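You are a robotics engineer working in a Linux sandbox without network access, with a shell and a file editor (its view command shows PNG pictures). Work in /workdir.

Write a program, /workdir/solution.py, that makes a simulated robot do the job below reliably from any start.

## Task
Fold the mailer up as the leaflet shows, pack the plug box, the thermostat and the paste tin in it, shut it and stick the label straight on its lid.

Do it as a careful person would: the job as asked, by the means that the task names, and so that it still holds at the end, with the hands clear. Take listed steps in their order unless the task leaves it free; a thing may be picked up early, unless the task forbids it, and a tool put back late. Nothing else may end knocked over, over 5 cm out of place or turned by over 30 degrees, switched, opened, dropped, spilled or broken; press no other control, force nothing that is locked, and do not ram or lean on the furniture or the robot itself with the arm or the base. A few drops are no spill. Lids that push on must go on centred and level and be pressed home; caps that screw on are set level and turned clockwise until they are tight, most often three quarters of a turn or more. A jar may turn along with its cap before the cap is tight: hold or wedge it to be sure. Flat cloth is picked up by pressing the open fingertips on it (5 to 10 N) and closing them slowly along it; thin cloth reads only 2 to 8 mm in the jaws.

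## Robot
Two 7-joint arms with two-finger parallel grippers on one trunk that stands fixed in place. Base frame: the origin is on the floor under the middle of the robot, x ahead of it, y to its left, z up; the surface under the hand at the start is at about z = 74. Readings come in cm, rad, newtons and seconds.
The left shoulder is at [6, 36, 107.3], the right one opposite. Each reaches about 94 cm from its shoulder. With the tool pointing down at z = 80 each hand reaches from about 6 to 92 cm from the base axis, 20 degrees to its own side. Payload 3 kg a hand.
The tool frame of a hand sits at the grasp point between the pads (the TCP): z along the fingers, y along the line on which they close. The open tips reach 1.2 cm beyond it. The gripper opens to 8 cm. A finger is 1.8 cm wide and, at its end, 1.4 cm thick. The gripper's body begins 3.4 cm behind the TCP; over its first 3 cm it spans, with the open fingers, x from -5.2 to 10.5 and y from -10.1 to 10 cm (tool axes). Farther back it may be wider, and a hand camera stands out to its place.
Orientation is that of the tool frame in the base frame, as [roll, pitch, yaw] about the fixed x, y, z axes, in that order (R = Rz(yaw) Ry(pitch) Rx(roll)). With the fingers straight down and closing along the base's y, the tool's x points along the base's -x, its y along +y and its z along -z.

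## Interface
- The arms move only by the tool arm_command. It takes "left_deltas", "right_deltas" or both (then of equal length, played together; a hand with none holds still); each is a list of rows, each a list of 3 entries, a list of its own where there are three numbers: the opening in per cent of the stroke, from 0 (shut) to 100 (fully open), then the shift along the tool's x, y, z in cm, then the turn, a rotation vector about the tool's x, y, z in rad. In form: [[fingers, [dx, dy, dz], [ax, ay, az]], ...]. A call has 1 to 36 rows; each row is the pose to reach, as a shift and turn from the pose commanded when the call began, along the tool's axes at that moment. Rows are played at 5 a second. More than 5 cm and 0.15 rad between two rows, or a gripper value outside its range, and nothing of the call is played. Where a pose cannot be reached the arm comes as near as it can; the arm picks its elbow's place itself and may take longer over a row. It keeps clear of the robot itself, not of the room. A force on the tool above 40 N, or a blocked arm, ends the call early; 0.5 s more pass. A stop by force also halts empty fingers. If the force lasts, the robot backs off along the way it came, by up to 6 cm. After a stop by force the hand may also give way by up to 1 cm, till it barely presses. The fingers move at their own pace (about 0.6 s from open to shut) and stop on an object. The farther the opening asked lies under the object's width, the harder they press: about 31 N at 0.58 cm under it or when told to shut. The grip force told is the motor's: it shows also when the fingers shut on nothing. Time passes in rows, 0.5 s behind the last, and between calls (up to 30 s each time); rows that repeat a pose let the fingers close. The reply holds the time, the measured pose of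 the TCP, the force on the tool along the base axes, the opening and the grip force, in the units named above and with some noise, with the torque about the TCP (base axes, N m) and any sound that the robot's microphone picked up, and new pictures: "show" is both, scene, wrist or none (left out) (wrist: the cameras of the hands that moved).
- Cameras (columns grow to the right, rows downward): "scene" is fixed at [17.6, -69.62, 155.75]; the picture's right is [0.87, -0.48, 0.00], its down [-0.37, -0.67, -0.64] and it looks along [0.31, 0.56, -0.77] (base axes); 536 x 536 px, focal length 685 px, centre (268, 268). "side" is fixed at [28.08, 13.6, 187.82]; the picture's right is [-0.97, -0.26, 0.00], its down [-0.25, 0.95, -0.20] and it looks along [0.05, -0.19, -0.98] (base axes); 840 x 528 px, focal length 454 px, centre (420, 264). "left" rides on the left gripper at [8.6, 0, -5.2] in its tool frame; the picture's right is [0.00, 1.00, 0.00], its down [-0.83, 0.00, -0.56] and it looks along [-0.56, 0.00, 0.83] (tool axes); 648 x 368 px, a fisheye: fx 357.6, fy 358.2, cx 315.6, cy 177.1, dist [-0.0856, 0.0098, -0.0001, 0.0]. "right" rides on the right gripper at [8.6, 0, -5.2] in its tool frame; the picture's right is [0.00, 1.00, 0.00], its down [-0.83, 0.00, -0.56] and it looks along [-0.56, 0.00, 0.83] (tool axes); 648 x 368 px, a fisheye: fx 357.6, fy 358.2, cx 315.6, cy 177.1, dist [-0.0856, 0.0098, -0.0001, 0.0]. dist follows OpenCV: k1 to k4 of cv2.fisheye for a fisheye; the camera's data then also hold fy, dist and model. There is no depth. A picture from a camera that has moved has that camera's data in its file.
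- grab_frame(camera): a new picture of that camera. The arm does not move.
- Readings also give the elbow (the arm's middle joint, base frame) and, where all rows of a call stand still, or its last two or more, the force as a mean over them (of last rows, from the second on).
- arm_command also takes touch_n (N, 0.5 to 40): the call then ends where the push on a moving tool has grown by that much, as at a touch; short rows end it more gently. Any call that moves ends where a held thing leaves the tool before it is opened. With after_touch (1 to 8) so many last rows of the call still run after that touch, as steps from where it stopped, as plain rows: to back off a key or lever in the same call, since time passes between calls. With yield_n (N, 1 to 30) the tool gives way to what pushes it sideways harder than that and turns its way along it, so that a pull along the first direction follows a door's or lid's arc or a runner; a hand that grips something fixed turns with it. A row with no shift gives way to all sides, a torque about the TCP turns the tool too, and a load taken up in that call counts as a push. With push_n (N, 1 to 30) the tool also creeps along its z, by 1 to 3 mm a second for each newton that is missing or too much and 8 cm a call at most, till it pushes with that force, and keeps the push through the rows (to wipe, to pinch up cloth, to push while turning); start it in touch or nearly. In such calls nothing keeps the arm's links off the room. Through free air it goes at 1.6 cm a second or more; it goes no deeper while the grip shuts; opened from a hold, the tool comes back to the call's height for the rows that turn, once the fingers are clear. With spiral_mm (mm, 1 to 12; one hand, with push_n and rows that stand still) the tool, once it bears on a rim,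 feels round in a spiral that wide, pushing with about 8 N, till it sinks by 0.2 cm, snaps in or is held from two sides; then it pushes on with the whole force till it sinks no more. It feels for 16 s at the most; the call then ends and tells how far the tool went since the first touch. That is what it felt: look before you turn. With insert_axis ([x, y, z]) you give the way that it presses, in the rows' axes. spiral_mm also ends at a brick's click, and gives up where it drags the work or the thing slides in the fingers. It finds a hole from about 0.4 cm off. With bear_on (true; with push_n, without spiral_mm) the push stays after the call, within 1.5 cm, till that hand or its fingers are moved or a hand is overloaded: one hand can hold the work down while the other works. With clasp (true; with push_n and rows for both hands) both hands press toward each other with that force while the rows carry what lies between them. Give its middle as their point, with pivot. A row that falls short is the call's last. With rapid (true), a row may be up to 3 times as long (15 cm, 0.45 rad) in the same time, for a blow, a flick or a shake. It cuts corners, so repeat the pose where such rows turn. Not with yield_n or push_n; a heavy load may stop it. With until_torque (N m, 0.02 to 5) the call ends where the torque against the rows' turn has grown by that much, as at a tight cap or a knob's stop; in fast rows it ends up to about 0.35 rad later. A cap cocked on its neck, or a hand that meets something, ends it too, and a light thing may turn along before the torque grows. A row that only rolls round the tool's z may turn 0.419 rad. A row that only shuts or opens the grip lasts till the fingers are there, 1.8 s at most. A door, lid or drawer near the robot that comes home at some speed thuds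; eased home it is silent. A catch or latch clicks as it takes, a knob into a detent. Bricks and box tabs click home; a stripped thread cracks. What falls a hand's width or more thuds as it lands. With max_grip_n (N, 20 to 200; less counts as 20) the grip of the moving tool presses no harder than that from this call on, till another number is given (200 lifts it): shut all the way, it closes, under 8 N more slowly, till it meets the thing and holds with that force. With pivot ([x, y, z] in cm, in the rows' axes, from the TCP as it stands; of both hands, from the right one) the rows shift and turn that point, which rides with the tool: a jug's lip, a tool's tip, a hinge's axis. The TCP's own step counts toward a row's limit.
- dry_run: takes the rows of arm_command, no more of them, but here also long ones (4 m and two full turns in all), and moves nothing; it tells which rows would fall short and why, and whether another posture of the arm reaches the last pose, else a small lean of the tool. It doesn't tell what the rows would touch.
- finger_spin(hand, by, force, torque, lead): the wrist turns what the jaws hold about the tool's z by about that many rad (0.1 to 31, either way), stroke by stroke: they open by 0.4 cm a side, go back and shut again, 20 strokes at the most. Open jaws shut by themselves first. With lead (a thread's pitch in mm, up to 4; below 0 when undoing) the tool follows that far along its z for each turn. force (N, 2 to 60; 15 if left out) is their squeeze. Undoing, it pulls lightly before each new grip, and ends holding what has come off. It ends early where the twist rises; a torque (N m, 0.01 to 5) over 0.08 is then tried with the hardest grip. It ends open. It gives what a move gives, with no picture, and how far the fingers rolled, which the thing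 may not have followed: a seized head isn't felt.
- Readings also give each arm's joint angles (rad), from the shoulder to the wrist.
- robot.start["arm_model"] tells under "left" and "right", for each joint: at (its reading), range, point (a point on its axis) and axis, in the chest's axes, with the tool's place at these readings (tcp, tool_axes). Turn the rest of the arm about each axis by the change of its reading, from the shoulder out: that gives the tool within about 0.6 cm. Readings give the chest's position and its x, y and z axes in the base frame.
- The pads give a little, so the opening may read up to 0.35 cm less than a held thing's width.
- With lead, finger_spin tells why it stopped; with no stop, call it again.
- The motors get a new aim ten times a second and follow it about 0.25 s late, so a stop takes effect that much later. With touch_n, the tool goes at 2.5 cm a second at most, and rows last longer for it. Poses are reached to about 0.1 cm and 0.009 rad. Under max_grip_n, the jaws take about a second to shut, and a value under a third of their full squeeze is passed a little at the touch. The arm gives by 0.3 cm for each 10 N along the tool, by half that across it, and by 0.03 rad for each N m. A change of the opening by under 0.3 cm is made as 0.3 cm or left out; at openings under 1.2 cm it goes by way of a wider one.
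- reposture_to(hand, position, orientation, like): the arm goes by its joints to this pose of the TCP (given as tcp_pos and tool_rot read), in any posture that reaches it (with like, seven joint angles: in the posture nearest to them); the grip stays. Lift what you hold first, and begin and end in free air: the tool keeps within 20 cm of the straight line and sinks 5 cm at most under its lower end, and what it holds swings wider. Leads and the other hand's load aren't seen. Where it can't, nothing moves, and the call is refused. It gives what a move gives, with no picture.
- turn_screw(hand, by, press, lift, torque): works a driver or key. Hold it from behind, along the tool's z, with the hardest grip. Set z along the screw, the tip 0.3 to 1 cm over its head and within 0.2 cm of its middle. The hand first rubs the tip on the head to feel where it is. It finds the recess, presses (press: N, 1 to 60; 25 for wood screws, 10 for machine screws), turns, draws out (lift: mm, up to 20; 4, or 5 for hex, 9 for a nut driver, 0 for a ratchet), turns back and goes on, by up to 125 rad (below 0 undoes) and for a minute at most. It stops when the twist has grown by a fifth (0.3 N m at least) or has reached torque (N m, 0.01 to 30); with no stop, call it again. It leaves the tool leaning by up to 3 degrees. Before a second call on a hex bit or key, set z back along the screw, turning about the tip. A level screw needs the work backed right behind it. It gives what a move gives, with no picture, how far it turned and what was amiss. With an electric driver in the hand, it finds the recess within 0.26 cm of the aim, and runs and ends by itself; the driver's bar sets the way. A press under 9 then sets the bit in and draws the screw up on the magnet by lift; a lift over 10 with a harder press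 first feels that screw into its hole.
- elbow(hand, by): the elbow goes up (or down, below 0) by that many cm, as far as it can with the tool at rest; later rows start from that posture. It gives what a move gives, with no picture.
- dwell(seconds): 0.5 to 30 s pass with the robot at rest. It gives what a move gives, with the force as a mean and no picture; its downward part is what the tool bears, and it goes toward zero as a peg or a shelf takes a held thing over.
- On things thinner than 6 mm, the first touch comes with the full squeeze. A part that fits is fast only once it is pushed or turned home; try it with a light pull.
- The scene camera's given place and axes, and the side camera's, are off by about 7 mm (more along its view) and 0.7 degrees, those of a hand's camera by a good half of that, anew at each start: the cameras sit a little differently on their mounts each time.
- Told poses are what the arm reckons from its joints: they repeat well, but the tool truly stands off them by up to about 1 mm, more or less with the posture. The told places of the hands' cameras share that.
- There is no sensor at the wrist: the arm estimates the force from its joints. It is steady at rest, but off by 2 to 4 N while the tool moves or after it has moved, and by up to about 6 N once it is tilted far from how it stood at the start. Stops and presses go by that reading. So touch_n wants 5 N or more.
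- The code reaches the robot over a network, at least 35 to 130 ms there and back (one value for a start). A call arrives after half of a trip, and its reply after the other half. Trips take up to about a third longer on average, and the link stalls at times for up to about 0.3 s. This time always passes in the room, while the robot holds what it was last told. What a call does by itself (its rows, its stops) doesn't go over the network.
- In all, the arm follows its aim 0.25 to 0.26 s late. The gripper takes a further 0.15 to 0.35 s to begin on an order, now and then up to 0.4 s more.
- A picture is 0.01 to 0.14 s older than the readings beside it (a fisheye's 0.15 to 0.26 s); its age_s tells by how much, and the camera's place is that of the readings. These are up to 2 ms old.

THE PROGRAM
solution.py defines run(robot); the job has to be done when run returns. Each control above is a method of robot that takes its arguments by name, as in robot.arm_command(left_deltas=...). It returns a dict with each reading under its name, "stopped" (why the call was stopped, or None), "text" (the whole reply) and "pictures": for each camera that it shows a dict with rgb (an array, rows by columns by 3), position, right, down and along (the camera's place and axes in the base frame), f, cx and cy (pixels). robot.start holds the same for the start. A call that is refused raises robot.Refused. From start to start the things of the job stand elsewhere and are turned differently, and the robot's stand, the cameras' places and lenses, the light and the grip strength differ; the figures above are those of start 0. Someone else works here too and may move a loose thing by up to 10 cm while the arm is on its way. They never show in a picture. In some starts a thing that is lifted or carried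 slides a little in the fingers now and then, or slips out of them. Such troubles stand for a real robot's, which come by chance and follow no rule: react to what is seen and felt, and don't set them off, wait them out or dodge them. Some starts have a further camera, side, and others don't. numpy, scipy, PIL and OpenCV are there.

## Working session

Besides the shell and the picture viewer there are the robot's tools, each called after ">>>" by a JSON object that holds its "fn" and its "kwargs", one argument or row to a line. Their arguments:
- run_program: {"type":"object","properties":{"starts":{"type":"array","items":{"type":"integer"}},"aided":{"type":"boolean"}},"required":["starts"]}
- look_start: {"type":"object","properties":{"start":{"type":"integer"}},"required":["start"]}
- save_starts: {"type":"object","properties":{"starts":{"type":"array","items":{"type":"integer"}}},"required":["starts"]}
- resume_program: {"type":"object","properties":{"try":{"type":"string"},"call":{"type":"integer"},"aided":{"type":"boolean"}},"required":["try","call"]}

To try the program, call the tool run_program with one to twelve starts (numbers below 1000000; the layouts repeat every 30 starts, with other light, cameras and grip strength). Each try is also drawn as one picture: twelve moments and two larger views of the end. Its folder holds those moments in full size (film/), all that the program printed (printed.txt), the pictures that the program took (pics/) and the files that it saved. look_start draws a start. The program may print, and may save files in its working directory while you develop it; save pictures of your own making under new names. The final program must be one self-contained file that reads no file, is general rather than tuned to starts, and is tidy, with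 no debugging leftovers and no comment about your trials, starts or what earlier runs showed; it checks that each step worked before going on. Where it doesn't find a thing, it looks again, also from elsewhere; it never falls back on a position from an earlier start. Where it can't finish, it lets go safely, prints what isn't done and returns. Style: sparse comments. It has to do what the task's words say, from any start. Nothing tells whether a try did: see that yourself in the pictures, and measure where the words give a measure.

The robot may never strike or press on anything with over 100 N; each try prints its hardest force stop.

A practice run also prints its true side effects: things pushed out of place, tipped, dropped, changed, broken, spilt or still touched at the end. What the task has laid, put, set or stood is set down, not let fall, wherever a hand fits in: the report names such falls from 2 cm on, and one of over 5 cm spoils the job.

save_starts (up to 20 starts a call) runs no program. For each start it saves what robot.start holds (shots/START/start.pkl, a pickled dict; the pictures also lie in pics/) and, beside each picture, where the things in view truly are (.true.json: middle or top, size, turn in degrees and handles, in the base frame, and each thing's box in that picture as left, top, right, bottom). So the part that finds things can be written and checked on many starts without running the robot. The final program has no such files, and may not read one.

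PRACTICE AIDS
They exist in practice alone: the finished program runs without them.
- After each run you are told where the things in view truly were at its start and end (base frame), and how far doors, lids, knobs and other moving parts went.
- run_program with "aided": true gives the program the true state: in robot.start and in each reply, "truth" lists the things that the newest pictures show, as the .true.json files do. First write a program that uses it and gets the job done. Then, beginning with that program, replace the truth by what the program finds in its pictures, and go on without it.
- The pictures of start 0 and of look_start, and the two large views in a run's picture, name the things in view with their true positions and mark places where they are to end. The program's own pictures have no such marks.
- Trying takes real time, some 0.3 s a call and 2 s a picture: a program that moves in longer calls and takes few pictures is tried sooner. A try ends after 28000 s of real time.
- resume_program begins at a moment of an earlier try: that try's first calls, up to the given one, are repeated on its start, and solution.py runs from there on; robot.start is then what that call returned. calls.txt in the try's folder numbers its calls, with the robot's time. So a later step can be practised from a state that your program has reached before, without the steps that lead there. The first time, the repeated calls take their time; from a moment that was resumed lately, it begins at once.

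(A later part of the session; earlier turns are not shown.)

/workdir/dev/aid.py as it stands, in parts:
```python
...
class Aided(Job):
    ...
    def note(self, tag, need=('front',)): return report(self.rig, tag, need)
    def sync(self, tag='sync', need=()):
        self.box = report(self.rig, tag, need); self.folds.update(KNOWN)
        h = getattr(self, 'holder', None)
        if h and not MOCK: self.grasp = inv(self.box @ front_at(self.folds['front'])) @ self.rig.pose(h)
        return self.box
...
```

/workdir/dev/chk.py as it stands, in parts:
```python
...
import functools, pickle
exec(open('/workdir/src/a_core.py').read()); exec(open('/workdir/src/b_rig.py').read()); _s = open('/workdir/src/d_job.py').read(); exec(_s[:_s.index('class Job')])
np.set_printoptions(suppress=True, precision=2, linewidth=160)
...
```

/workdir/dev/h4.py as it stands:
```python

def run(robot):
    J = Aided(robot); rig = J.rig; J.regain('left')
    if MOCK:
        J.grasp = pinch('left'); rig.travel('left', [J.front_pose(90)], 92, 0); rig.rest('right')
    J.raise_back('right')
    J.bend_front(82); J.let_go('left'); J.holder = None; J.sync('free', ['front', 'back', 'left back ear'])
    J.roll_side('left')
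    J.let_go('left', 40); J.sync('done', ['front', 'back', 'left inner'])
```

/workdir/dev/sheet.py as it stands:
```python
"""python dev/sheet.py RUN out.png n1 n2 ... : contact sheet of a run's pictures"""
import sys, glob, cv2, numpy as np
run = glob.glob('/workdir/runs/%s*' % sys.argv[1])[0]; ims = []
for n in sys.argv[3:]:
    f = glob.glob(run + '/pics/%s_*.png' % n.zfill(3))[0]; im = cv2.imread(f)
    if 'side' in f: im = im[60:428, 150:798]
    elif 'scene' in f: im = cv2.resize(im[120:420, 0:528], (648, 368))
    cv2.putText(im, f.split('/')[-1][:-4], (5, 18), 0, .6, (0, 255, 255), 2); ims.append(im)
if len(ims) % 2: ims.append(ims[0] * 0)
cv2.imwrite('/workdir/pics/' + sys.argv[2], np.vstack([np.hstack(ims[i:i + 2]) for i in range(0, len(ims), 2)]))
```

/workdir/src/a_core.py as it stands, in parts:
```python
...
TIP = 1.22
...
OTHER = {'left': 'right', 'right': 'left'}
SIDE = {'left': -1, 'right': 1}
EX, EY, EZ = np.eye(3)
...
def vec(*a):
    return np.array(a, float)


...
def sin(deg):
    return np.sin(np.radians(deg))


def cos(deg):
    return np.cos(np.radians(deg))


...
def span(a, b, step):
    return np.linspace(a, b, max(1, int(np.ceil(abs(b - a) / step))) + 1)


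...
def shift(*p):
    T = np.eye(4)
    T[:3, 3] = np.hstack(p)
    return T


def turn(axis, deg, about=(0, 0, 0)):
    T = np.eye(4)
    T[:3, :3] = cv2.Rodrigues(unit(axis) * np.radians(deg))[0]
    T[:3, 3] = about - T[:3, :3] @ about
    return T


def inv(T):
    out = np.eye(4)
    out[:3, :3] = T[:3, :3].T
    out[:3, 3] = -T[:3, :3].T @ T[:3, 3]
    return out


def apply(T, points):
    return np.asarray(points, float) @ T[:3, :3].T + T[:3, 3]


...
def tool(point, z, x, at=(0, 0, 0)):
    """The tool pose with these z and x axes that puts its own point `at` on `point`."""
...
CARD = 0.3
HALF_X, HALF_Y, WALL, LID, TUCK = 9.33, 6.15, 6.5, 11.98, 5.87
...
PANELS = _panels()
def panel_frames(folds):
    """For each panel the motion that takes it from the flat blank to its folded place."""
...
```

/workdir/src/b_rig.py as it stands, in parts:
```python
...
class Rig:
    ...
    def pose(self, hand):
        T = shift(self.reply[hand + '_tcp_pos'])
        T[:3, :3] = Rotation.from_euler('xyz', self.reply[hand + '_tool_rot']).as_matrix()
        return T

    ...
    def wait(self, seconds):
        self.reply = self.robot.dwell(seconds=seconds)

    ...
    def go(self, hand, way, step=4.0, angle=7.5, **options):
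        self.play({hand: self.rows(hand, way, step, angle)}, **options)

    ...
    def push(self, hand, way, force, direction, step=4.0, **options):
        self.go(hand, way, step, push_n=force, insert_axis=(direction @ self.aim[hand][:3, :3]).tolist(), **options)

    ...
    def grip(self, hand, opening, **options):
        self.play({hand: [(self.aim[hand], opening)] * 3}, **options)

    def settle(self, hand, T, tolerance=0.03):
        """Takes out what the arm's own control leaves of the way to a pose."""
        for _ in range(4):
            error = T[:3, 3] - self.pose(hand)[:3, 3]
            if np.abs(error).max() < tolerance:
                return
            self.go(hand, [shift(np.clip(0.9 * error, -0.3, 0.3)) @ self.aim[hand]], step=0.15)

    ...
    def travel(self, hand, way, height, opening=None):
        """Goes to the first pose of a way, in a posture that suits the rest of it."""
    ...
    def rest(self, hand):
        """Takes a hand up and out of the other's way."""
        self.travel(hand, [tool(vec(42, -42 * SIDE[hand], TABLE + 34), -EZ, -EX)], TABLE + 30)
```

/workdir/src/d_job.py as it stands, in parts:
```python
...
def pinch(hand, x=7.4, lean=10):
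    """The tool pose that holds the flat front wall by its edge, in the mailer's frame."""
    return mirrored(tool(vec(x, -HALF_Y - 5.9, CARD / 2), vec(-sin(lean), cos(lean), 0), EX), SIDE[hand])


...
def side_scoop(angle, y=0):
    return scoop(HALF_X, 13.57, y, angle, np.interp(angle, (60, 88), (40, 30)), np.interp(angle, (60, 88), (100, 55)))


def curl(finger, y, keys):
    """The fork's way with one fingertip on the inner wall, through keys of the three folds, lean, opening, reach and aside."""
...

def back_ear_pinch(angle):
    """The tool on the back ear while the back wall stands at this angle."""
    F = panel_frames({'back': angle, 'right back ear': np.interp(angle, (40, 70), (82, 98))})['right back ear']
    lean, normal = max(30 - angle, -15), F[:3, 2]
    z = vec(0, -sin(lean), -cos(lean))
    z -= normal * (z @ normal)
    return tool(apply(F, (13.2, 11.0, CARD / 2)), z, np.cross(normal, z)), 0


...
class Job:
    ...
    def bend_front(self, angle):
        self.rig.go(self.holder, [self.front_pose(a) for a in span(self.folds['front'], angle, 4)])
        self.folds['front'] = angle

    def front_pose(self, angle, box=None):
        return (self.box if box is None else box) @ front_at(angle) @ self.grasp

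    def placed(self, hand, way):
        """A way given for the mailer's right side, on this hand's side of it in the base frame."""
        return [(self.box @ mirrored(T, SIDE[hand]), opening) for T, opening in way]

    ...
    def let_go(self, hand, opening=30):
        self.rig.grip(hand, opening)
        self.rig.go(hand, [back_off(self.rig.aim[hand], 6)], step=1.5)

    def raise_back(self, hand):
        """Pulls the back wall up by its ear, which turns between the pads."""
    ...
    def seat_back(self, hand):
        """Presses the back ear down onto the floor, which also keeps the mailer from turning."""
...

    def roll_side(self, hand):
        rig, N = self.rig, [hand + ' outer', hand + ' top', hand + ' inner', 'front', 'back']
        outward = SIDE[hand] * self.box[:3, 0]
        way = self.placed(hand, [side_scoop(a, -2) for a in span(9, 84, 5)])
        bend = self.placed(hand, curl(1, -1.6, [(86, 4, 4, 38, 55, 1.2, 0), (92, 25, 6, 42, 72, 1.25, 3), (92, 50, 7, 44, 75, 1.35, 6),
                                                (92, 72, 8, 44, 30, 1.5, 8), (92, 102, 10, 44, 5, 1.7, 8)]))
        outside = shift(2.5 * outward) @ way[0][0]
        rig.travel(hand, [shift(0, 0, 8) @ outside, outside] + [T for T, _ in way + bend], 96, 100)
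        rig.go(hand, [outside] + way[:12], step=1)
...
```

View /workdir/pics/a.png

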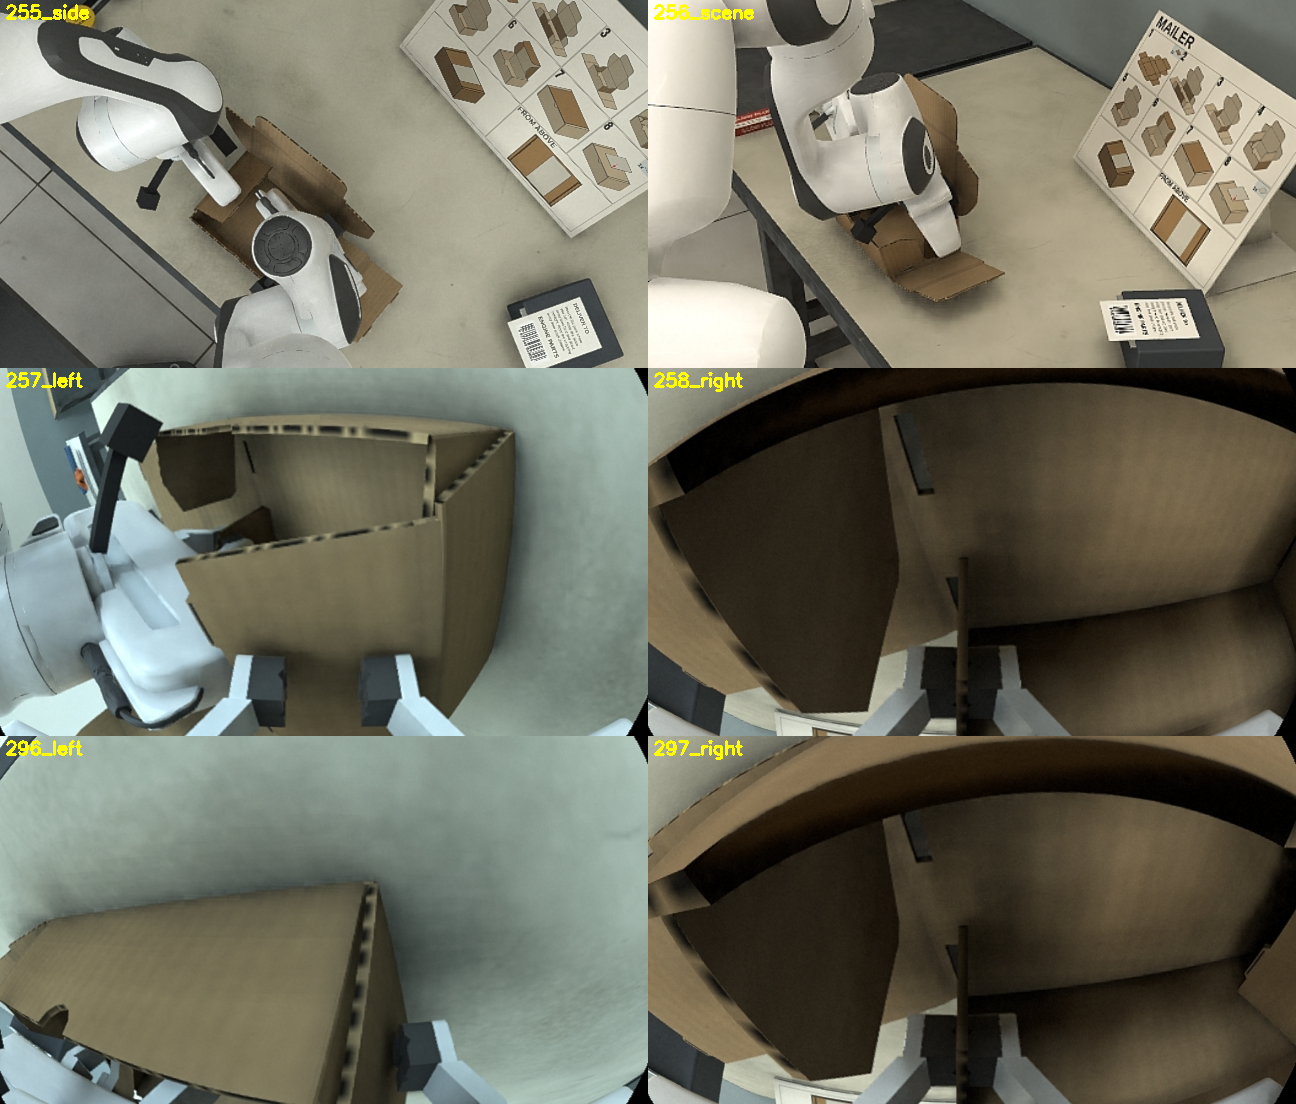

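```bash
cd /workdir && cat runs/060*/printed.txt | cut -c1-200; cat > dev/h6.py <<'E'

def run(robot):
    J = Aided(robot); rig = J.rig; N = ['left outer', 'left top', 'left inner', 'front', 'back']
    J.sync('resume', N); rig.opening['right'] = 0
    rig.go('left', [(shift(0, 0, 1.2) @ rig.aim['left'], 26)], step=0.3)
    T = rig.pose('left'); U = tool(T[:3, 3], -EZ, -J.box[:3, 1])
    J.let_go('right'); rig.go('right', [shift(0, -10, 6) @ rig.aim['right']]); J.note('alone', N)
    rig.go('left', [U], angle=2); J.sync('upright', N)
    rig.grip('left', 21); J.note('eased', N)
    rig.push('left', [rig.aim['left']] * 15, 10, -EZ); J.note('10N', N)
    rig.push('left', [rig.aim['left']] * 15, 20, -EZ); J.note('20N', N)
    rig.push('left', [rig.aim['left']] * 15, 29, -EZ); J.note('29N', N)
    rig.push('left', [(rig.aim['left'], 16)] * 1 + [rig.aim['left']] * 12, 29, -EZ); J.note('16', N)
    rig.push('left', [(rig.aim['left'], 0)] * 1 + [rig.aim['left']] * 12, 29, -EZ); J.note('shut', N)
    rig.grip('left', 70); J.note('open', N)
    J.let_go('left', 70); J.sync('done', N)
E
./mk h6; grep -n "^26[0-4]\|^ *26[0-4]" runs/059*/calls.txt
```

```text
resume: box [50.6  7.4] -87.7 z-0.05 t0 |back=91 LFE=90 LBE=90 LO=90 LT=62 LI=114 RFE=83 RBE=100 RO=18 | l [-8.94 -3.25  4.1 ] F[ 6 -2 20] w1.78 | r [8.31 1.79 4.44] F[-3 -3 26] w0.28
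alone: box [50.6  7.4] -87.7 z0.15 t1 |front=83 back=83 LO=90 LT=69 LI=107 | l [-9.06 -3.23  4.02] F[ 3 -2 18] w1.76 | r [18.27 -0.29 15.02] F[-2 -1  1] w2.38
20N: box [50.3  7.5] -90.0 z0.05 t0 |front=83 back=83 LO=89 LT=76 LI=96 | l [-8.81 -3.29  3.96] F[ 0 -2 21] w2.10 | r [18.34  0.78 15.08] F[-2 -2  1] w2.38
lifted: box [50.3  7.5] -90.0 z0.05 t0 |front=83 back=83 LO=89 LT=75 LI=97 | l [-8.82 -3.32  4.  ] F[-1  1  0] w2.09 | r [18.33  0.81 15.06] F[-2 -2  1] w2.38
centred: box [51.6  7.6] -94.6 z0.05 t0 |front=83 back=82 LO=89 LT=66 LI=105 | l [-8.65 -3.05  3.7 ] F[ 0 -2 -1] w1.76 | r [18.42  0.98 15.07] F[-2 -1  0] w2.38
25N: box [51.7  7.6] -94.6 z-0.05 t0 |front=83 back=83 LO=89 LT=76 LI=95 | l [-8.64 -3.09  3.51] F[-1 -8 26] w1.82 | r [18.43  0.83 15.09] F[-2 -2  0] w2.38
shut: box [51.7  7.6] -94.0 z0.05 t0 |front=83 back=83 LO=89 LT=76 LI=96 | l [-8.7  -2.98  3.51] F[-2 -8 25] w1.72 | r [18.44  0.65 15.09] F[-2 -2  0] w2.38
done: box [51.2  8.8] -89.4 z2.55 t19 |front=82 back=80 LO=89 LT=56 LI=93 RO=20 | l [-7.73 -1.89  8.5 ] F[ 1 -1 -2] w3.23 | r [19.67 -0.27 15.06] F[-2 -1  1] w2.38
260:260 450.0 s grab_frame
261:261 452.6 s arm_command
262:262 453.6 s arm_command
263:263 453.6 s grab_frame
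264:264 453.7 s grab_frame
```

>>> {"fn": "resume_program", "kwargs": {
  "try": "059_start15",
  "call": 262,
  "aided": true
}}

```text
start 15: the program ran to its end; ended at 488 s after 28 calls; force stops 0; side effects: order box left inner is still touched; picture: runs/062_start15/film.png
truly, at the start (base frame, cm): mailer middle [54.0, -5.3, 74.1], turned -83.0 degrees; plug box middle [47.8, 32.7, 74.9], turned -22.0 degrees; mailer inside top [54.4, -5.3, 74.3], turned -83.0 degrees; thermostat middle [82.0, 23.6, 76.2], turned 160.0 degrees; paste tin middle [58.5, 25.8, 75.2], turned 167.0 degrees; label middle [64.7, -35.7, 81.5], turned -121.0 degrees; label feeder middle [66.9, -37.0, 77.7], turned -121.0 degrees; mailer left inner wall middle [51.6, 14.3, 74.1], turned to 0.0 degrees (shut 90.0, open 0.0); mailer right inner wall middle [56.4, -24.9, 74.1], turned to 0.0 degrees (shut 90.0, open 0.0); mailer right wall top middle [56.0, -21.4, 74.1], turned to 0.0 degrees (shut 90.0, open 0.0); mailer right outer wall middle [55.5, -17.8, 74.1], turned to 0.0 degrees (shut 90.0, open 0.0); mailer right back ear middle [64.6, -15.9, 74.1], turned to 0.0 degrees (shut 90.0, open 0.0); mailer left wall top middle [52.1, 10.8, 74.1], turned to 0.0 degrees (shut 90.0, open 0.0); mailer left outer wall middle [52.5, 7.2, 74.1], turned to 0.0 degrees (shut 90.0, open 0.0); mailer right front ear middle [46.2, -18.1, 74.1], turned to -0.0 degrees (shut 90.0, open 0.0); mailer right lid wing middle [73.9, -13.6, 74.1], turned to 0.0 degrees (shut 90.0, open 0.0)
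truly, at the end (base frame, cm): mailer middle [50.2, 8.9, 74.1], turned -90.0 degrees; plug box middle [46.0, 54.0, 74.9], turned 0.0 degrees; mailer inside top [50.6, 8.9, 74.3], turned -90.0 degrees; thermostat middle [66.0, 54.0, 76.2], turned 160.0 degrees; paste tin middle [57.0, 54.0, 75.2], turned 167.0 degrees; label middle [64.7, -35.7, 81.5], turned -121.0 degrees; mailer left inner wall middle [50.1, 16.2, 81.1], turned to 63.6 degrees (shut 90.0, open 0.0); mailer left wall top middle [50.1, 19.6, 80.8], turned to 39.2 degrees (shut 90.0, open 0.0); mailer left front ear middle [46.2, 18.1, 77.7], turned to 86.6 degrees (shut 90.0, open 0.0); mailer left outer wall middle [50.1, 19.0, 77.3], turned to 76.9 degrees (shut 90.0, open 0.0); mailer left back ear middle [54.7, 18.2, 78.0], turned to 84.4 degrees (shut 90.0, open 0.0); mailer front wall middle [43.5, 8.9, 77.3], turned to 80.8 degrees (shut 90.0, open 0.0); mailer right inner wall middle [50.2, -10.1, 77.9], turned to 1.0 degrees (shut 90.0, open 0.0); mailer right wall top middle [50.2, -6.8, 76.5], turned to 0.9 degrees (shut 90.0, open 0.0); mailer right lid wing middle [60.6, -1.6, 86.0], turned to 0.3 degrees (shut 90.0, open 0.0); mailer back wall middle [57.4, 9.0, 77.2], turned to 70.6 degrees (shut 90.0, open 0.0)
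truly, parts that move: mailer left inner wall turns from 90 (shut) to 0 (open) degrees: 0 at the start, 0 to 114.1 on the way, 63.6 at the end; mailer right inner wall turns from 90 (shut) to 0 (open) degrees: 0 at the start, 0 to 1.1 on the way, 1 at the end; mailer right wall top turns from 90 (shut) to 0 (open) degrees: 0 at the start, 0 to 1.1 on the way, 0.9 at the end; mailer right outer wall turns from 90 (shut) to 0 (open) degrees: 0 at the start, 0 to 19.3 on the way, 19.3 at the end; mailer right back ear turns from 90 (shut) to 0 (open) degrees: 0 at the start, 0 to 99.9 on the way, 82 at the end; mailer left wall top turns from 90 (shut) to 0 (open) degrees: 0 at the start, 0 to 74.7 on the way, 39.2 at the end; mailer left outer wall turns from 90 (shut) to 0 (open) degrees: 0 at the start, 0 to 90 on the way, 76.9 at the end; mailer right front ear turns from 90 (shut) to 0 (open) degrees: -0 at the start, -0 to 82.6 on the way, 82.5 at the end
resume: box [50.6  7.4] -87.7 z-0.05 t0 |back=91 LFE=90 LO=90 LT=61 LI=114 RFE=83 RBE=100 RO=18 | l [-8.94 -3.25  4.1 ] F[ 6 -2 20] w1.78 | r [8.31 1.79 4.44] F[-3 -3 26] w0.28
alone: box [50.   7.6] -92.3 z0.05 t0 |front=83 back=82 LO=90 LT=58 LI=109 | l [-8.75 -3.29  4.54] F[ 0  0 -1] w2.14 | r [18.38  1.86 14.98] F[-3 -1  0] w2.38
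upright: box [49.7  7.9] -93.4 z-0.05 t0 |front=83 back=82 LBE=90 LO=90 LT=57 LI=109 | l [-8.59 -3.19  3.77] F[0 0 2] w2.12 | r [18.64  2.54 15.01] F[-2 -1  1] w2.38
eased: box [50.1  7.9] -90.6 z0.05 t0 |front=82 back=82 LO=90 LT=58 LI=114 | l [-8.74 -3.16  3.77] F[0 0 0] w1.58 | r [18.76  1.2  15.01] F[-2 -1  2] w2.38
10N: box [50.2  7.8] -90.6 z-0.05 t0 |front=82 back=82 LO=90 LT=60 LI=112 | l [-8.79 -3.19  3.66] F[-1 -1 11] w1.58 | r [18.66  1.09 15.02] F[-2 -1  1] w2.38
20N: box [50.2  7.8] -90.6 z-0.05 t0 |front=83 back=83 LO=89 LT=71 LI=101 | l [-8.76 -3.18  3.57] F[-2 -4 19] w1.66 | r [18.66  1.07 15.03] F[-2 -1  1] w2.38
29N: box [50.2  7.8] -90.6 z-0.05 t0 |front=83 back=83 LO=89 LT=75 LI=97 | l [-8.73 -3.15  3.53] F[-4 -6 31] w1.69 | r [18.65  1.05 15.06] F[-2 -1  1] w2.38
16: box [50.3  7.8] -90.0 z-0.05 t0 |front=83 back=83 LO=89 LT=75 LI=97 | l [-8.77 -3.14  3.53] F[-2 -3 26] w1.62 | r [18.66  0.78 15.05] F[-2 -1  2] w2.38
shut: box [50.3  7.8] -90.0 z0.05 t0 |front=83 back=83 LO=89 LT=74 LI=99 | l [-8.81 -3.14  3.5 ] F[-2 -4 30] w1.52 | r [18.66  0.77 15.05] F[-2 -1  2] w2.38
open: box [50.6  7.7] -88.3 z-0.05 t0 |front=82 back=81 LO=89 LT=61 LI=91 | l [-9.01 -3.11  3.67] F[-1 -1  3] w5.62 | r [18.56 -0.05 15.03] F[-3 -2  2] w2.38
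done: box [50.2  8.9] -90.0 z-0.05 t0 |front=81 back=71 LFE=87 LBE=84 LO=77 LT=39 LI=64 | l [-7.81 -3.17  8.5 ] F[ 1  0 -1] w5.62 | r [19.75  0.91 15.02] F[-3 -1  1] w2.38
```

```bash
cd /workdir
python - <<'E'
s=open('src/d_job.py').read()
s=s.replace("np.interp(angle, (40, 70), (82, 98))","np.interp(angle, (40, 70), (82, 92))").replace("max(30 - angle, -15)","max(30 - angle, -13)").replace("(13.2, 11.0, CARD / 2)","(13.0, 11.0, CARD / 2)")
a=s.index("    def roll_side"); 
s=s[:a]+'''    def ease_back(self, hand):
        """Lets the back wall lean out a little, so that the side wall's top can pass its corner."""
        back = self.box @ turn(EX, -5, PANELS['back'][1]) @ inv(self.box)
        goal = back @ self.rig.pose(hand)
        self.rig.go(hand, [shift(0, 0, 0.5) @ self.rig.aim[hand]], step=0.2)
        self.rig.settle(hand, goal, 0.08)
        self.folds['back'] = 87

    def roll_side(self, hand):
        rig, N = self.rig, [hand + ' outer', hand + ' top', hand + ' inner', 'front', 'back']
        outward = SIDE[hand] * self.box[:3, 0]
        way = self.placed(hand, [side_scoop(a, -2) for a in span(9, 84, 5)])
        bend = self.placed(hand, curl(1, -1.6, [(86, 4, 4, 38, 55, 1.2, 0), (92, 25, 10, 42, 72, 1.25, 3), (92, 52, 13, 44, 75, 1.35, 6),
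                                                (92, 80, 15, 44, 30, 1.5, 8), (92, 112, 18, 44, 5, 1.6, 8)]))
        outside = shift(2.5 * outward) @ way[0][0]
        rig.travel(hand, [shift(0, 0, 8) @ outside, outside] + [T for T, _ in way + bend], 96, 100)
        rig.go(hand, [outside] + way[:12], step=1)
        if self.folds['back'] < 85:
            self.seat_back(OTHER[hand])
        rig.go(hand, way[11:] + bend[:13], step=1)
        self.note('52', N)
        if self.folds['back'] > 90:
            self.ease_back(OTHER[hand])
        self.note('eased', N)
        rig.go(hand, bend[12:19], step=1)
        self.note('80', N)
        rig.go(hand, bend[18:], step=1)
        self.note('112', N)
        rig.wait(4)
        rig.go(hand, bend[:15:-1] + [(shift(2 * EZ) @ bend[16][0], 5)])
        rig.go(hand, [(shift(5 * outward + 4 * EZ) @ rig.aim[hand], 0), (shift(14 * outward + 4 * EZ) @ rig.aim[hand], 0)])
        self.sync('back', N)
        way = self.placed(hand, curl(-1, -4.1, [
            (45, 60, 5, 30, 0, 3.4, 0), (70, 70, 6, 30, 20, 3.4, 5), (90, 80, 8, 28, 85, 3.5, 18), (92, 85, 12, 24, 85, 3.8, 18),
            (92, 88, 25, 18, 72, 4.1, 18), (92, 90, 42, 10, 58, 4.3, 18), (92, 90, 60, 3, 40, 4.2, 18), (92, 90, 90, 0, 22, 3.4, 18)]))
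        rig.go(hand, [shift(3 * outward) @ way[0][0]])
        rig.go(hand, way[:19], step=1)
        self.note(3, N)
        rig.go(hand, way[18:37], step=1)
        self.note(6, N)
        rig.go(hand, way[36:], step=1)
        self.note(7, N)
        rig.grip(hand, 0)
        self.note('shut', N)
'''
open('src/d_job.py','w').write(s)
E
sed -i "s/J.let_go('left', 40)/J.let_go('left', 70)/" dev/h4.py
FOLDS='{"front":90,"left front ear":80,"right front ear":82,"left back ear":80,"right back ear":82,"left outer":17,"right outer":25}' ./mk h4 15 -90.6 52.3 6.9
```

```text
  mock: call 13 ['roll_side', 'seat_back'] r:front 0.2 r:right front ear 0.4
  mock: call 14 ['roll_side', 'seat_back'] r:front 0.2 r:right front ear 0.4
  mock: call 15 ['seat_back', 'bear'] r:front 0.2 r:right front ear 0.4
  mock: call 17 ['roll_side', 'ease_back'] r:front 0.5 r:lid 0.3 r:right wing 0.4
  mock: call 18 ['ease_back', 'settle'] r:lid 0.1 r:right wing 0.1 r:front 0.5
  mock: call 19 ['ease_back', 'settle'] r:front 0.4 r:lid -0.0 r:right wing 0.0
  mock: call 21 ['run', 'roll_side'] l:left inner 0.3
  mock: call 25 ['run', 'roll_side'] hands 1.4
  mock: call 26 ['run', 'roll_side'] hands 1.3 l:front 0.2 l:left front ear 0.5 arms -0.3
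  mock: call 27 ['run', 'roll_side'] l:front 0.1 l:left front ear 0.4 arms -0.3
  mock: call 28 ['run', 'roll_side'] l:front 0.5 arms 0.2
  mock: call 29 ['run', 'let_go'] l:front 0.5 arms 0.2
  mock: call 30 ['run', 'let_go'] arms 0.1
mock ok 30 calls 64 s
```

>>> {"fn": "resume_program", "kwargs": {
  "try": "052_start15",
  "call": 177,
  "aided": true
}}

```text
start 15: the program ran to its end; ended at 455 s after 78 calls; force stops 0; side effects: order box lid is still touched; order box right back ear is still touched; picture: runs/063_start15/film.png
truly, at the start (base frame, cm): mailer middle [54.0, -5.3, 74.1], turned -83.0 degrees; plug box middle [47.8, 32.7, 74.9], turned -22.0 degrees; mailer inside top [54.4, -5.3, 74.3], turned -83.0 degrees; thermostat middle [82.0, 23.6, 76.2], turned 160.0 degrees; paste tin middle [58.5, 25.8, 75.2], turned 167.0 degrees; label middle [64.7, -35.7, 81.5], turned -121.0 degrees; label feeder middle [66.9, -37.0, 77.7], turned -121.0 degrees; mailer left inner wall middle [51.6, 14.3, 74.1], turned to 0.0 degrees (shut 90.0, open 0.0); mailer right inner wall middle [56.4, -24.9, 74.1], turned to 0.0 degrees (shut 90.0, open 0.0); mailer right wall top middle [56.0, -21.4, 74.1], turned to 0.0 degrees (shut 90.0, open 0.0); mailer right outer wall middle [55.5, -17.8, 74.1], turned to 0.0 degrees (shut 90.0, open 0.0); mailer right back ear middle [64.6, -15.9, 74.1], turned to 0.0 degrees (shut 90.0, open 0.0); mailer left wall top middle [52.1, 10.8, 74.1], turned to 0.0 degrees (shut 90.0, open 0.0); mailer left outer wall middle [52.5, 7.2, 74.1], turned to 0.0 degrees (shut 90.0, open 0.0); mailer right front ear middle [46.2, -18.1, 74.1], turned to -0.0 degrees (shut 90.0, open 0.0); mailer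 right lid wing middle [73.9, -13.6, 74.1], turned to 0.0 degrees (shut 90.0, open 0.0)
truly, at the end (base frame, cm): mailer middle [50.5, 7.2, 74.3], turned -88.0 degrees; plug box middle [46.0, 54.0, 74.9], turned 0.0 degrees; mailer inside top [50.9, 7.2, 74.4], turned -88.0 degrees; thermostat middle [66.0, 54.0, 76.2], turned 160.0 degrees; paste tin middle [57.0, 54.0, 75.2], turned 167.0 degrees; label middle [64.7, -35.7, 81.5], turned -121.0 degrees; mailer right back ear middle [54.3, -1.5, 77.5], turned to 94.3 degrees (shut 90.0, open 0.0); mailer right outer wall middle [50.9, -5.2, 75.3], turned to 18.7 degrees (shut 90.0, open 0.0); mailer right front ear middle [46.8, -2.3, 77.7], turned to 82.5 degrees (shut 90.0, open 0.0); mailer left front ear middle [46.2, 16.6, 77.7], turned to 79.3 degrees (shut 90.0, open 0.0); mailer left inner wall middle [50.1, 17.4, 81.0], turned to 67.6 degrees (shut 90.0, open 0.0); mailer right wall top middle [51.0, -8.6, 76.5], turned to 1.1 degrees (shut 90.0, open 0.0); mailer left wall top middle [50.0, 20.5, 79.7], turned to 43.8 degrees (shut 90.0, open 0.0); mailer right lid wing middle [57.5, -3.2, 86.9], turned to 0.3 degrees (shut 90.0, open 0.0); mailer left outer wall middle [50.2, 18.5, 76.8], turned to 51.5 degrees (shut 90.0, open 0.0); mailer back wall middle [56.8, 7.4, 77.6], turned to 87.9 degrees (shut 90.0, open 0.0)
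truly, parts that move: mailer left inner wall turns from 90 (shut) to 0 (open) degrees: 0 at the start, 0 to 115 on the way, 67.6 at the end; mailer right inner wall turns from 90 (shut) to 0 (open) degrees: 0 at the start, 0 to 1.3 on the way, 1.2 at the end; mailer right wall top turns from 90 (shut) to 0 (open) degrees: 0 at the start, 0 to 1.3 on the way, 1.1 at the end; mailer right outer wall turns from 90 (shut) to 0 (open) degrees: 0 at the start, 0 to 25.1 on the way, 18.7 at the end; mailer right back ear turns from 90 (shut) to 0 (open) degrees: 0 at the start, 0 to 96.8 on the way, 94.3 at the end; mailer left wall top turns from 90 (shut) to 0 (open) degrees: 0 at the start, 0 to 77.1 on the way, 43.8 at the end; mailer left outer wall turns from 90 (shut) to 0 (open) degrees: 0 at the start, 0 to 90.8 on the way, 51.5 at the end; mailer right front ear turns from 90 (shut) to 0 (open) degrees: -0 at the start, -0 to 82.8 on the way, 82.5 at the end
resume: box [52.3  6.9] -90.6 z0.05 t0 |front=89 LFE=79 LO=17 RFE=83 RBE=82 RO=25 | l [-7.46 -6.19  6.15] F[ 0  0 -2] w0.28 | r [21.12 -0.03  6.65] F[-3  0  1] w8.00
up: box [51.6  6.8] -92.9 z0.05 t0 |back=64 LBE=80 LO=11 RBE=91 RO=16 | l [-7.51 -6.05  6.09] F[-6 -8  0] w0.31 | r [8.87 4.45 6.19] F[ 6  6 10] w0.28
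free: box [51.1  7.1] -91.7 z-0.05 t0 |front=80 back=64 RO=18 | l [-8.14 -6.7  11.92] F[ 1  1 -1] w2.42 | r [8.92 4.51 6.19] F[ 1  2 11] w0.28
seated: box [50.8  7.3] -91.1 z0.05 t0 |back=92 LFE=81 LO=60 LT=5 LI=4 RBE=92 | l [-12.54  -1.56  14.39] F[ 1 -2 -3] w7.51 | r [8.87 1.93 4.47] F[ 2 -6 26] w0.28
52: box [50.6  7. ] -88.9 z0.05 t0 |LFE=92 LBE=90 LW=-7 LO=90 LT=30 LI=14 RBE=94 | l [-6.99 -1.17 11.16] F[-8 -1  0] w5.94 | r [8.66 1.88 4.46] F[ 2 -4 26] w0.28
eased: box [50.7  6.7] -87.7 z0.15 t1 |LBE=94 LW=-2 LO=90 LT=35 LI=9 RBE=96 | l [-7.04 -1.13 11.16] F[-3 -1 -2] w5.90 | r [8.48 1.97 4.77] F[ 3  1 -1] w0.28
80: box [50.5  6.6] -87.1 z0.15 t1 |LFE=98 LBE=91 LO=90 LT=64 LI=7 | l [-7.49 -0.65  9.8 ] F[ 0 -5  9] w2.26 | r [8.39 2.1  4.86] F[3 2 0] w0.28
112: box [50.5  6.6] -87.1 z0.15 t1 |LFE=101 LBE=99 LO=91 LT=73 LI=12 | l [-7.71 -0.42  8.54] F[-2 -6 34] w0.61 | r [8.46 2.09 4.79] F[ 3  2 -2] w0.28
back: box [50.5  7.1] -87.1 z0.15 t2 |front=80 back=89 lid=-5 LI=2 | l [-20.77   0.34  16.09] F[ 3  0 -3] w0.00 | r [8.63 2.03 4.92] F[-1 -2  0] w0.28
3: box [50.4  7. ] -86.6 z0.15 t1 |LFE=97 LBE=90 LO=90 LT=59 LI=47 | l [-8.18 -2.76  6.01] F[0 1 3] w6.80 | r [8.54 2.06 4.9 ] F[-1 -1  1] w0.28
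6: box [50.2  6.9] -86.0 z0.15 t1 |front=79 LFE=89 LO=89 LT=48 LI=107 | l [-8.32 -3.34  4.37] F[0 1 8] w3.41 | r [8.54 2.16 4.87] F[-1 -3  2] w0.28
7: box [50.   7.5] -86.0 z0.25 t2 |front=80 LO=89 LT=49 LI=113 | l [-8.63 -3.37  4.4 ] F[ 9  6 -1] w2.70 | r [8.63 2.12 5.09] F[-9 -7  4] w0.28
shut: box [50.   7.5] -86.6 z0.25 t2 |front=81 LO=90 LT=53 LI=115 | l [-8.69 -3.47  4.41] F[ 7  5 -1] w2.26 | r [8.69 2.2  5.08] F[-7 -8  4] w0.28
done: box [50.5  7.2] -88.3 z0.15 t1 |back=88 LFE=79 LO=52 LT=44 LI=68 RBE=94 | l [-9.74 -6.13 10.08] F[ 2  1 -2] w5.56 | r [8.73 2.19 4.89] F[-1 -2  1] w0.28
```

```bash
cd /workdir && ls runs/063*/pics/*.png | xargs -n1 basename | tr '\n' ' '
```

```text
220_side.png 221_side.png 226_side.png 230_side.png 231_scene.png 232_left.png 233_right.png 241_side.png 243_side.png 244_scene.png 245_left.png 246_right.png 252_side.png 253_scene.png 254_left.png 255_right.png 257_side.png 258_scene.png 259_left.png 260_right.png 262_side.png 263_scene.png 264_left.png 265_right.png 269_side.png 270_scene.png 271_left.png 272_right.png 275_side.png 276_scene.png 277_left.png 278_right.png 280_side.png 281_scene.png 282_left.png 283_right.png 285_side.png 286_scene.png 287_left.png 288_right.png 290_side.png 291_scene.png 292_left.png 293_right.png 296_side.png 297_scene.png 298_left.png 299_right.png 
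```

```bash
cd /workdir && python dev/sheet.py 063 a.png 259 264 262 265 269 271; python - <<'E'
import cv2
a=cv2.imread('/workdir/runs/063_start15/pics/264_left.png'); b=cv2.imread('/workdir/runs/063_start15/pics/259_left.png')
cv2.imwrite('/workdir/pics/b.png', cv2.resize(__import__('numpy').vstack([a[30:260,100:560],b[30:260,100:560]]),None,fx=2.4,fy=2.4,interpolation=cv2.INTER_CUBIC))
E
```

```text
(no output)
```

View /workdir/pics/a.png

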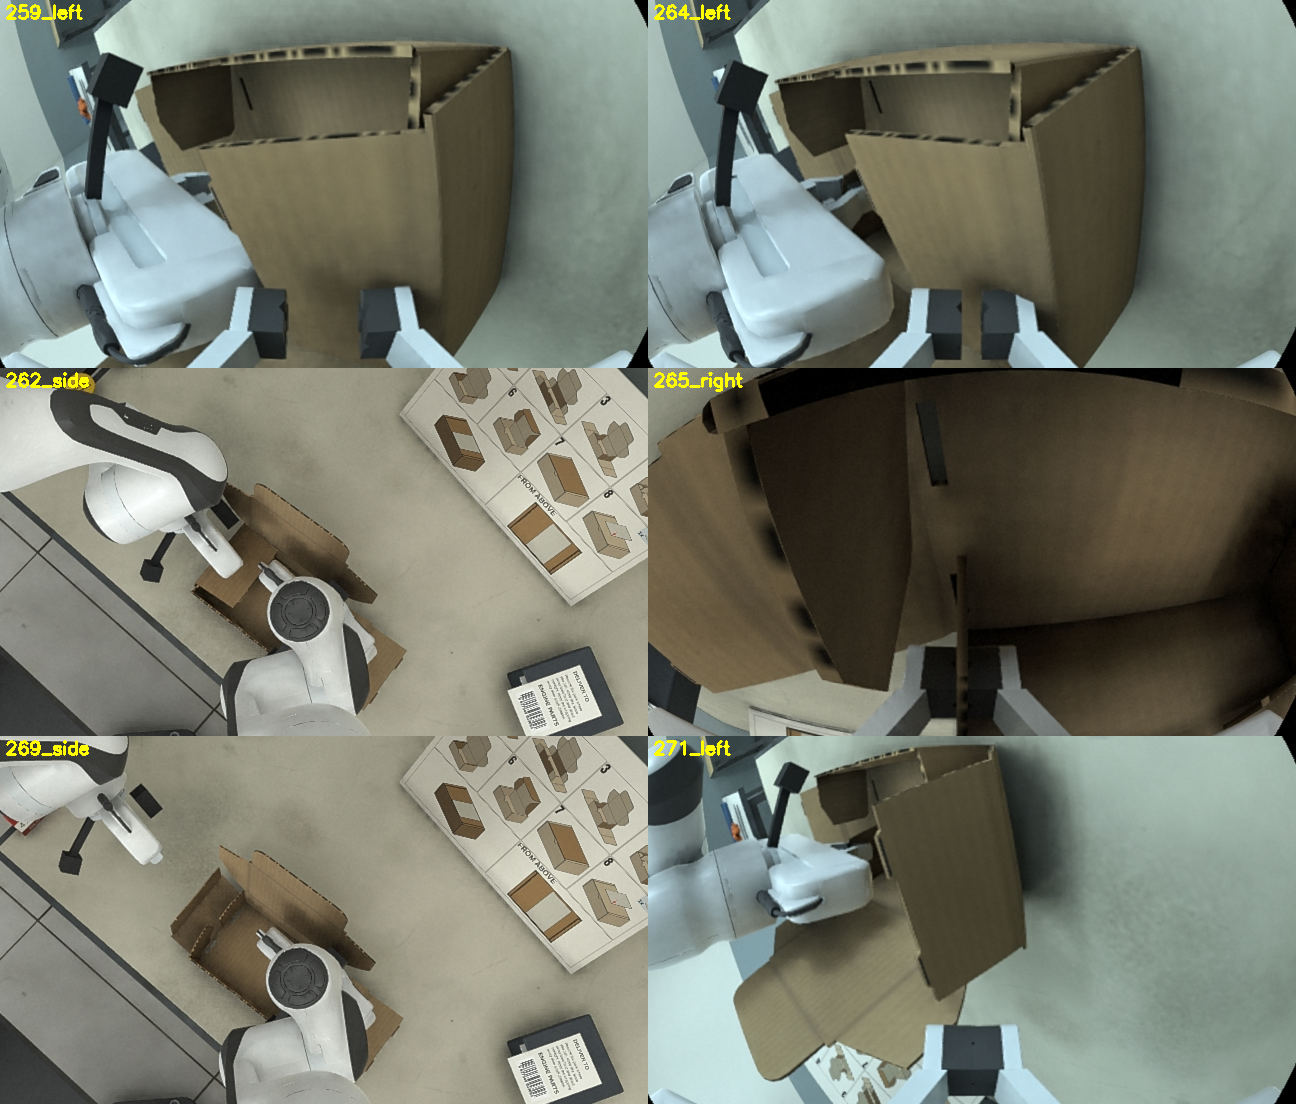

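```bash
cd /workdir
python - <<'E'
s=open('src/d_job.py').read()
a=s.index("def back_ear_pinch")
s=s[:a]+'''def straddle(keys):
    """One fingertip on the inner wall, the other outside the front wall.

    The keys hold the three folds, the reach along the inner wall, the leans outward and forward, the opening
    and how far the outer finger stands off the upright front wall."""
    keys, way = np.array(keys, float), []
    for t in span(0, len(keys) - 1, 1 / 6):
        outer, top, inner, reach, out, forward, opening, gap = (np.interp(t, range(len(keys)), k) for k in keys.T)
        F = panel_frames({'right outer': outer, 'right top': top, 'right inner': inner})['right inner']
        T = turn(EX, forward) @ tool(vec(0, 0, 0), vec(-sin(out), 0, -cos(out)), EX, at=(0, -opening / 25, TIP))
        depth = 0.9 * abs(T[:3, 0] @ F[:3, 2]) + max(0, -1.45 * T[:3, 1] @ F[:3, 2])
        T = shift(apply(F, (16.52 + reach, 0, -depth))) @ T
        way.append((shift(0, -HALF_Y - CARD / 2 - gap - apply(T, (0, opening / 25, TIP))[1], 0) @ T, opening))
    return way


'''+s[a:]
s=s.replace("turn(EX, -5, PANELS['back'][1])","turn(EX, -3, PANELS['back'][1])")
a=s.index("    def roll_side"); 
s=s[:a]+'''    def raise_side(self, hand):
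        rig, N = self.rig, [hand + ' outer', hand + ' top', hand + ' inner', 'front', 'back']
        outward = SIDE[hand] * self.box[:3, 0]
        way = self.placed(hand, [side_scoop(a, -2) for a in span(9, 84, 5)])
        bend = self.placed(hand, curl(1, -1.6, [(86, 4, 4, 38, 55, 1.2, 0), (92, 25, 10, 42, 72, 1.25, 3), (92, 52, 13, 44, 75, 1.35, 6)]))
        outside = shift(2.5 * outward) @ way[0][0]
        rig.travel(hand, [shift(0, 0, 8) @ outside, outside] + [T for T, _ in way + bend], 96, 100)
        rig.go(hand, [outside] + way[:12], step=1)
        if self.folds['back'] < 85:
            self.seat_back(OTHER[hand])
        rig.go(hand, way[11:] + bend, step=1)
        self.note('52', N)
        rig.wait(4)
        rig.go(hand, [shift(14 * outward + 5 * EZ) @ rig.aim[hand]], step=2)
        self.sync('raised', N)

    def roll_side(self, hand):
        rig, N = self.rig, [hand + ' outer', hand + ' top', hand + ' inner', 'front', 'back']
        outward = SIDE[hand] * self.box[:3, 0]
        way = self.placed(hand, straddle([
            (45, 20, 5, 4.2, 28, 20, 80, 2.2), (91, 22, 8, 3.6, 25, 20, 80, 2.2), (91, 45, 28, 2.8, 22, 20, 90, 2.2),
            (91, 45, 28, 2.8, 22, 20, 58, -0.5), (91, 45, 28, 2.8, 22, 20, 62, -0.2), (91, 65, 50, 3.1, 20, 12, 50, -0.2),
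            (91, 80, 70, 3.6, 10, 3, 35, -0.2), (91, 75, 95, 3.8, 0, 0, 30, -0.2), (91, 80, 102, 3.9, -3, 0, 30, -0.2)]))
        outside = shift(3 * outward) @ way[0][0]
        rig.travel(hand, [outside] + [T for T, _ in way], 96, 80)
        rig.go(hand, way[:13], step=1)
        self.note(2, N)
        rig.go(hand, way[12:25], step=1)
        self.note(4, N)
        if self.folds['back'] > 90:
            self.ease_back(OTHER[hand])
        self.note('eased', N)
        for k in range(4, 8):
            rig.go(hand, way[6 * k:6 * k + 7], step=0.5)
            self.note(k + 1, N)
        rig.push(hand, [rig.aim[hand]] * 15, 20, -EZ)
        self.note('pressed', N)
'''
open('src/d_job.py','w').write(s)
E
cat > dev/h4.py <<'E'

def run(robot):
    J = Aided(robot); rig = J.rig; J.regain('left')
    if MOCK:
        J.grasp = pinch('left'); rig.travel('left', [J.front_pose(90)], 92, 0); rig.rest('right')
    J.raise_back('right')
    J.bend_front(82); J.let_go('left'); J.holder = None; J.sync('free', ['front', 'back', 'left back ear'])
    J.raise_side('left')
    J.roll_side('left')
    J.let_go('left', 40); J.sync('done', ['front', 'back', 'left inner'])
E
FOLDS='{"front":90,"left front ear":80,"right front ear":82,"left back ear":80,"right back ear":82,"left outer":17,"right outer":25}' ./mk h4 15 -90.6 52.3 6.9
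```

```text
  mock: call 13 ['raise_side', 'seat_back'] r:front 0.2 r:right front ear 0.4
  mock: call 14 ['raise_side', 'seat_back'] r:front 0.2 r:right front ear 0.4
  mock: call 15 ['seat_back', 'bear'] r:front 0.2 r:right front ear 0.4
  mock: call 21 ['roll_side', 'ease_back'] r:front 0.5 r:lid 0.3 r:right wing 0.4
  mock: call 22 ['ease_back', 'settle'] r:front 0.4 r:lid 0.2 r:right wing 0.2
  mock: call 23 ['run', 'roll_side'] arms 1.5
  mock: call 24 ['run', 'roll_side'] hands 0.9 arms 1.0
  mock: call 25 ['run', 'roll_side'] hands 0.5 arms 1.1
  mock: call 26 ['run', 'roll_side'] hands 0.5 arms 1.0
  mock: call 27 ['run', 'roll_side'] hands 0.7 arms 1.1
  mock: call 28 ['run', 'let_go'] hands 0.7 arms 1.1
  mock: call 29 ['run', 'let_go'] hands 0.3 arms 1.7
mock ok 29 calls 70 s
```

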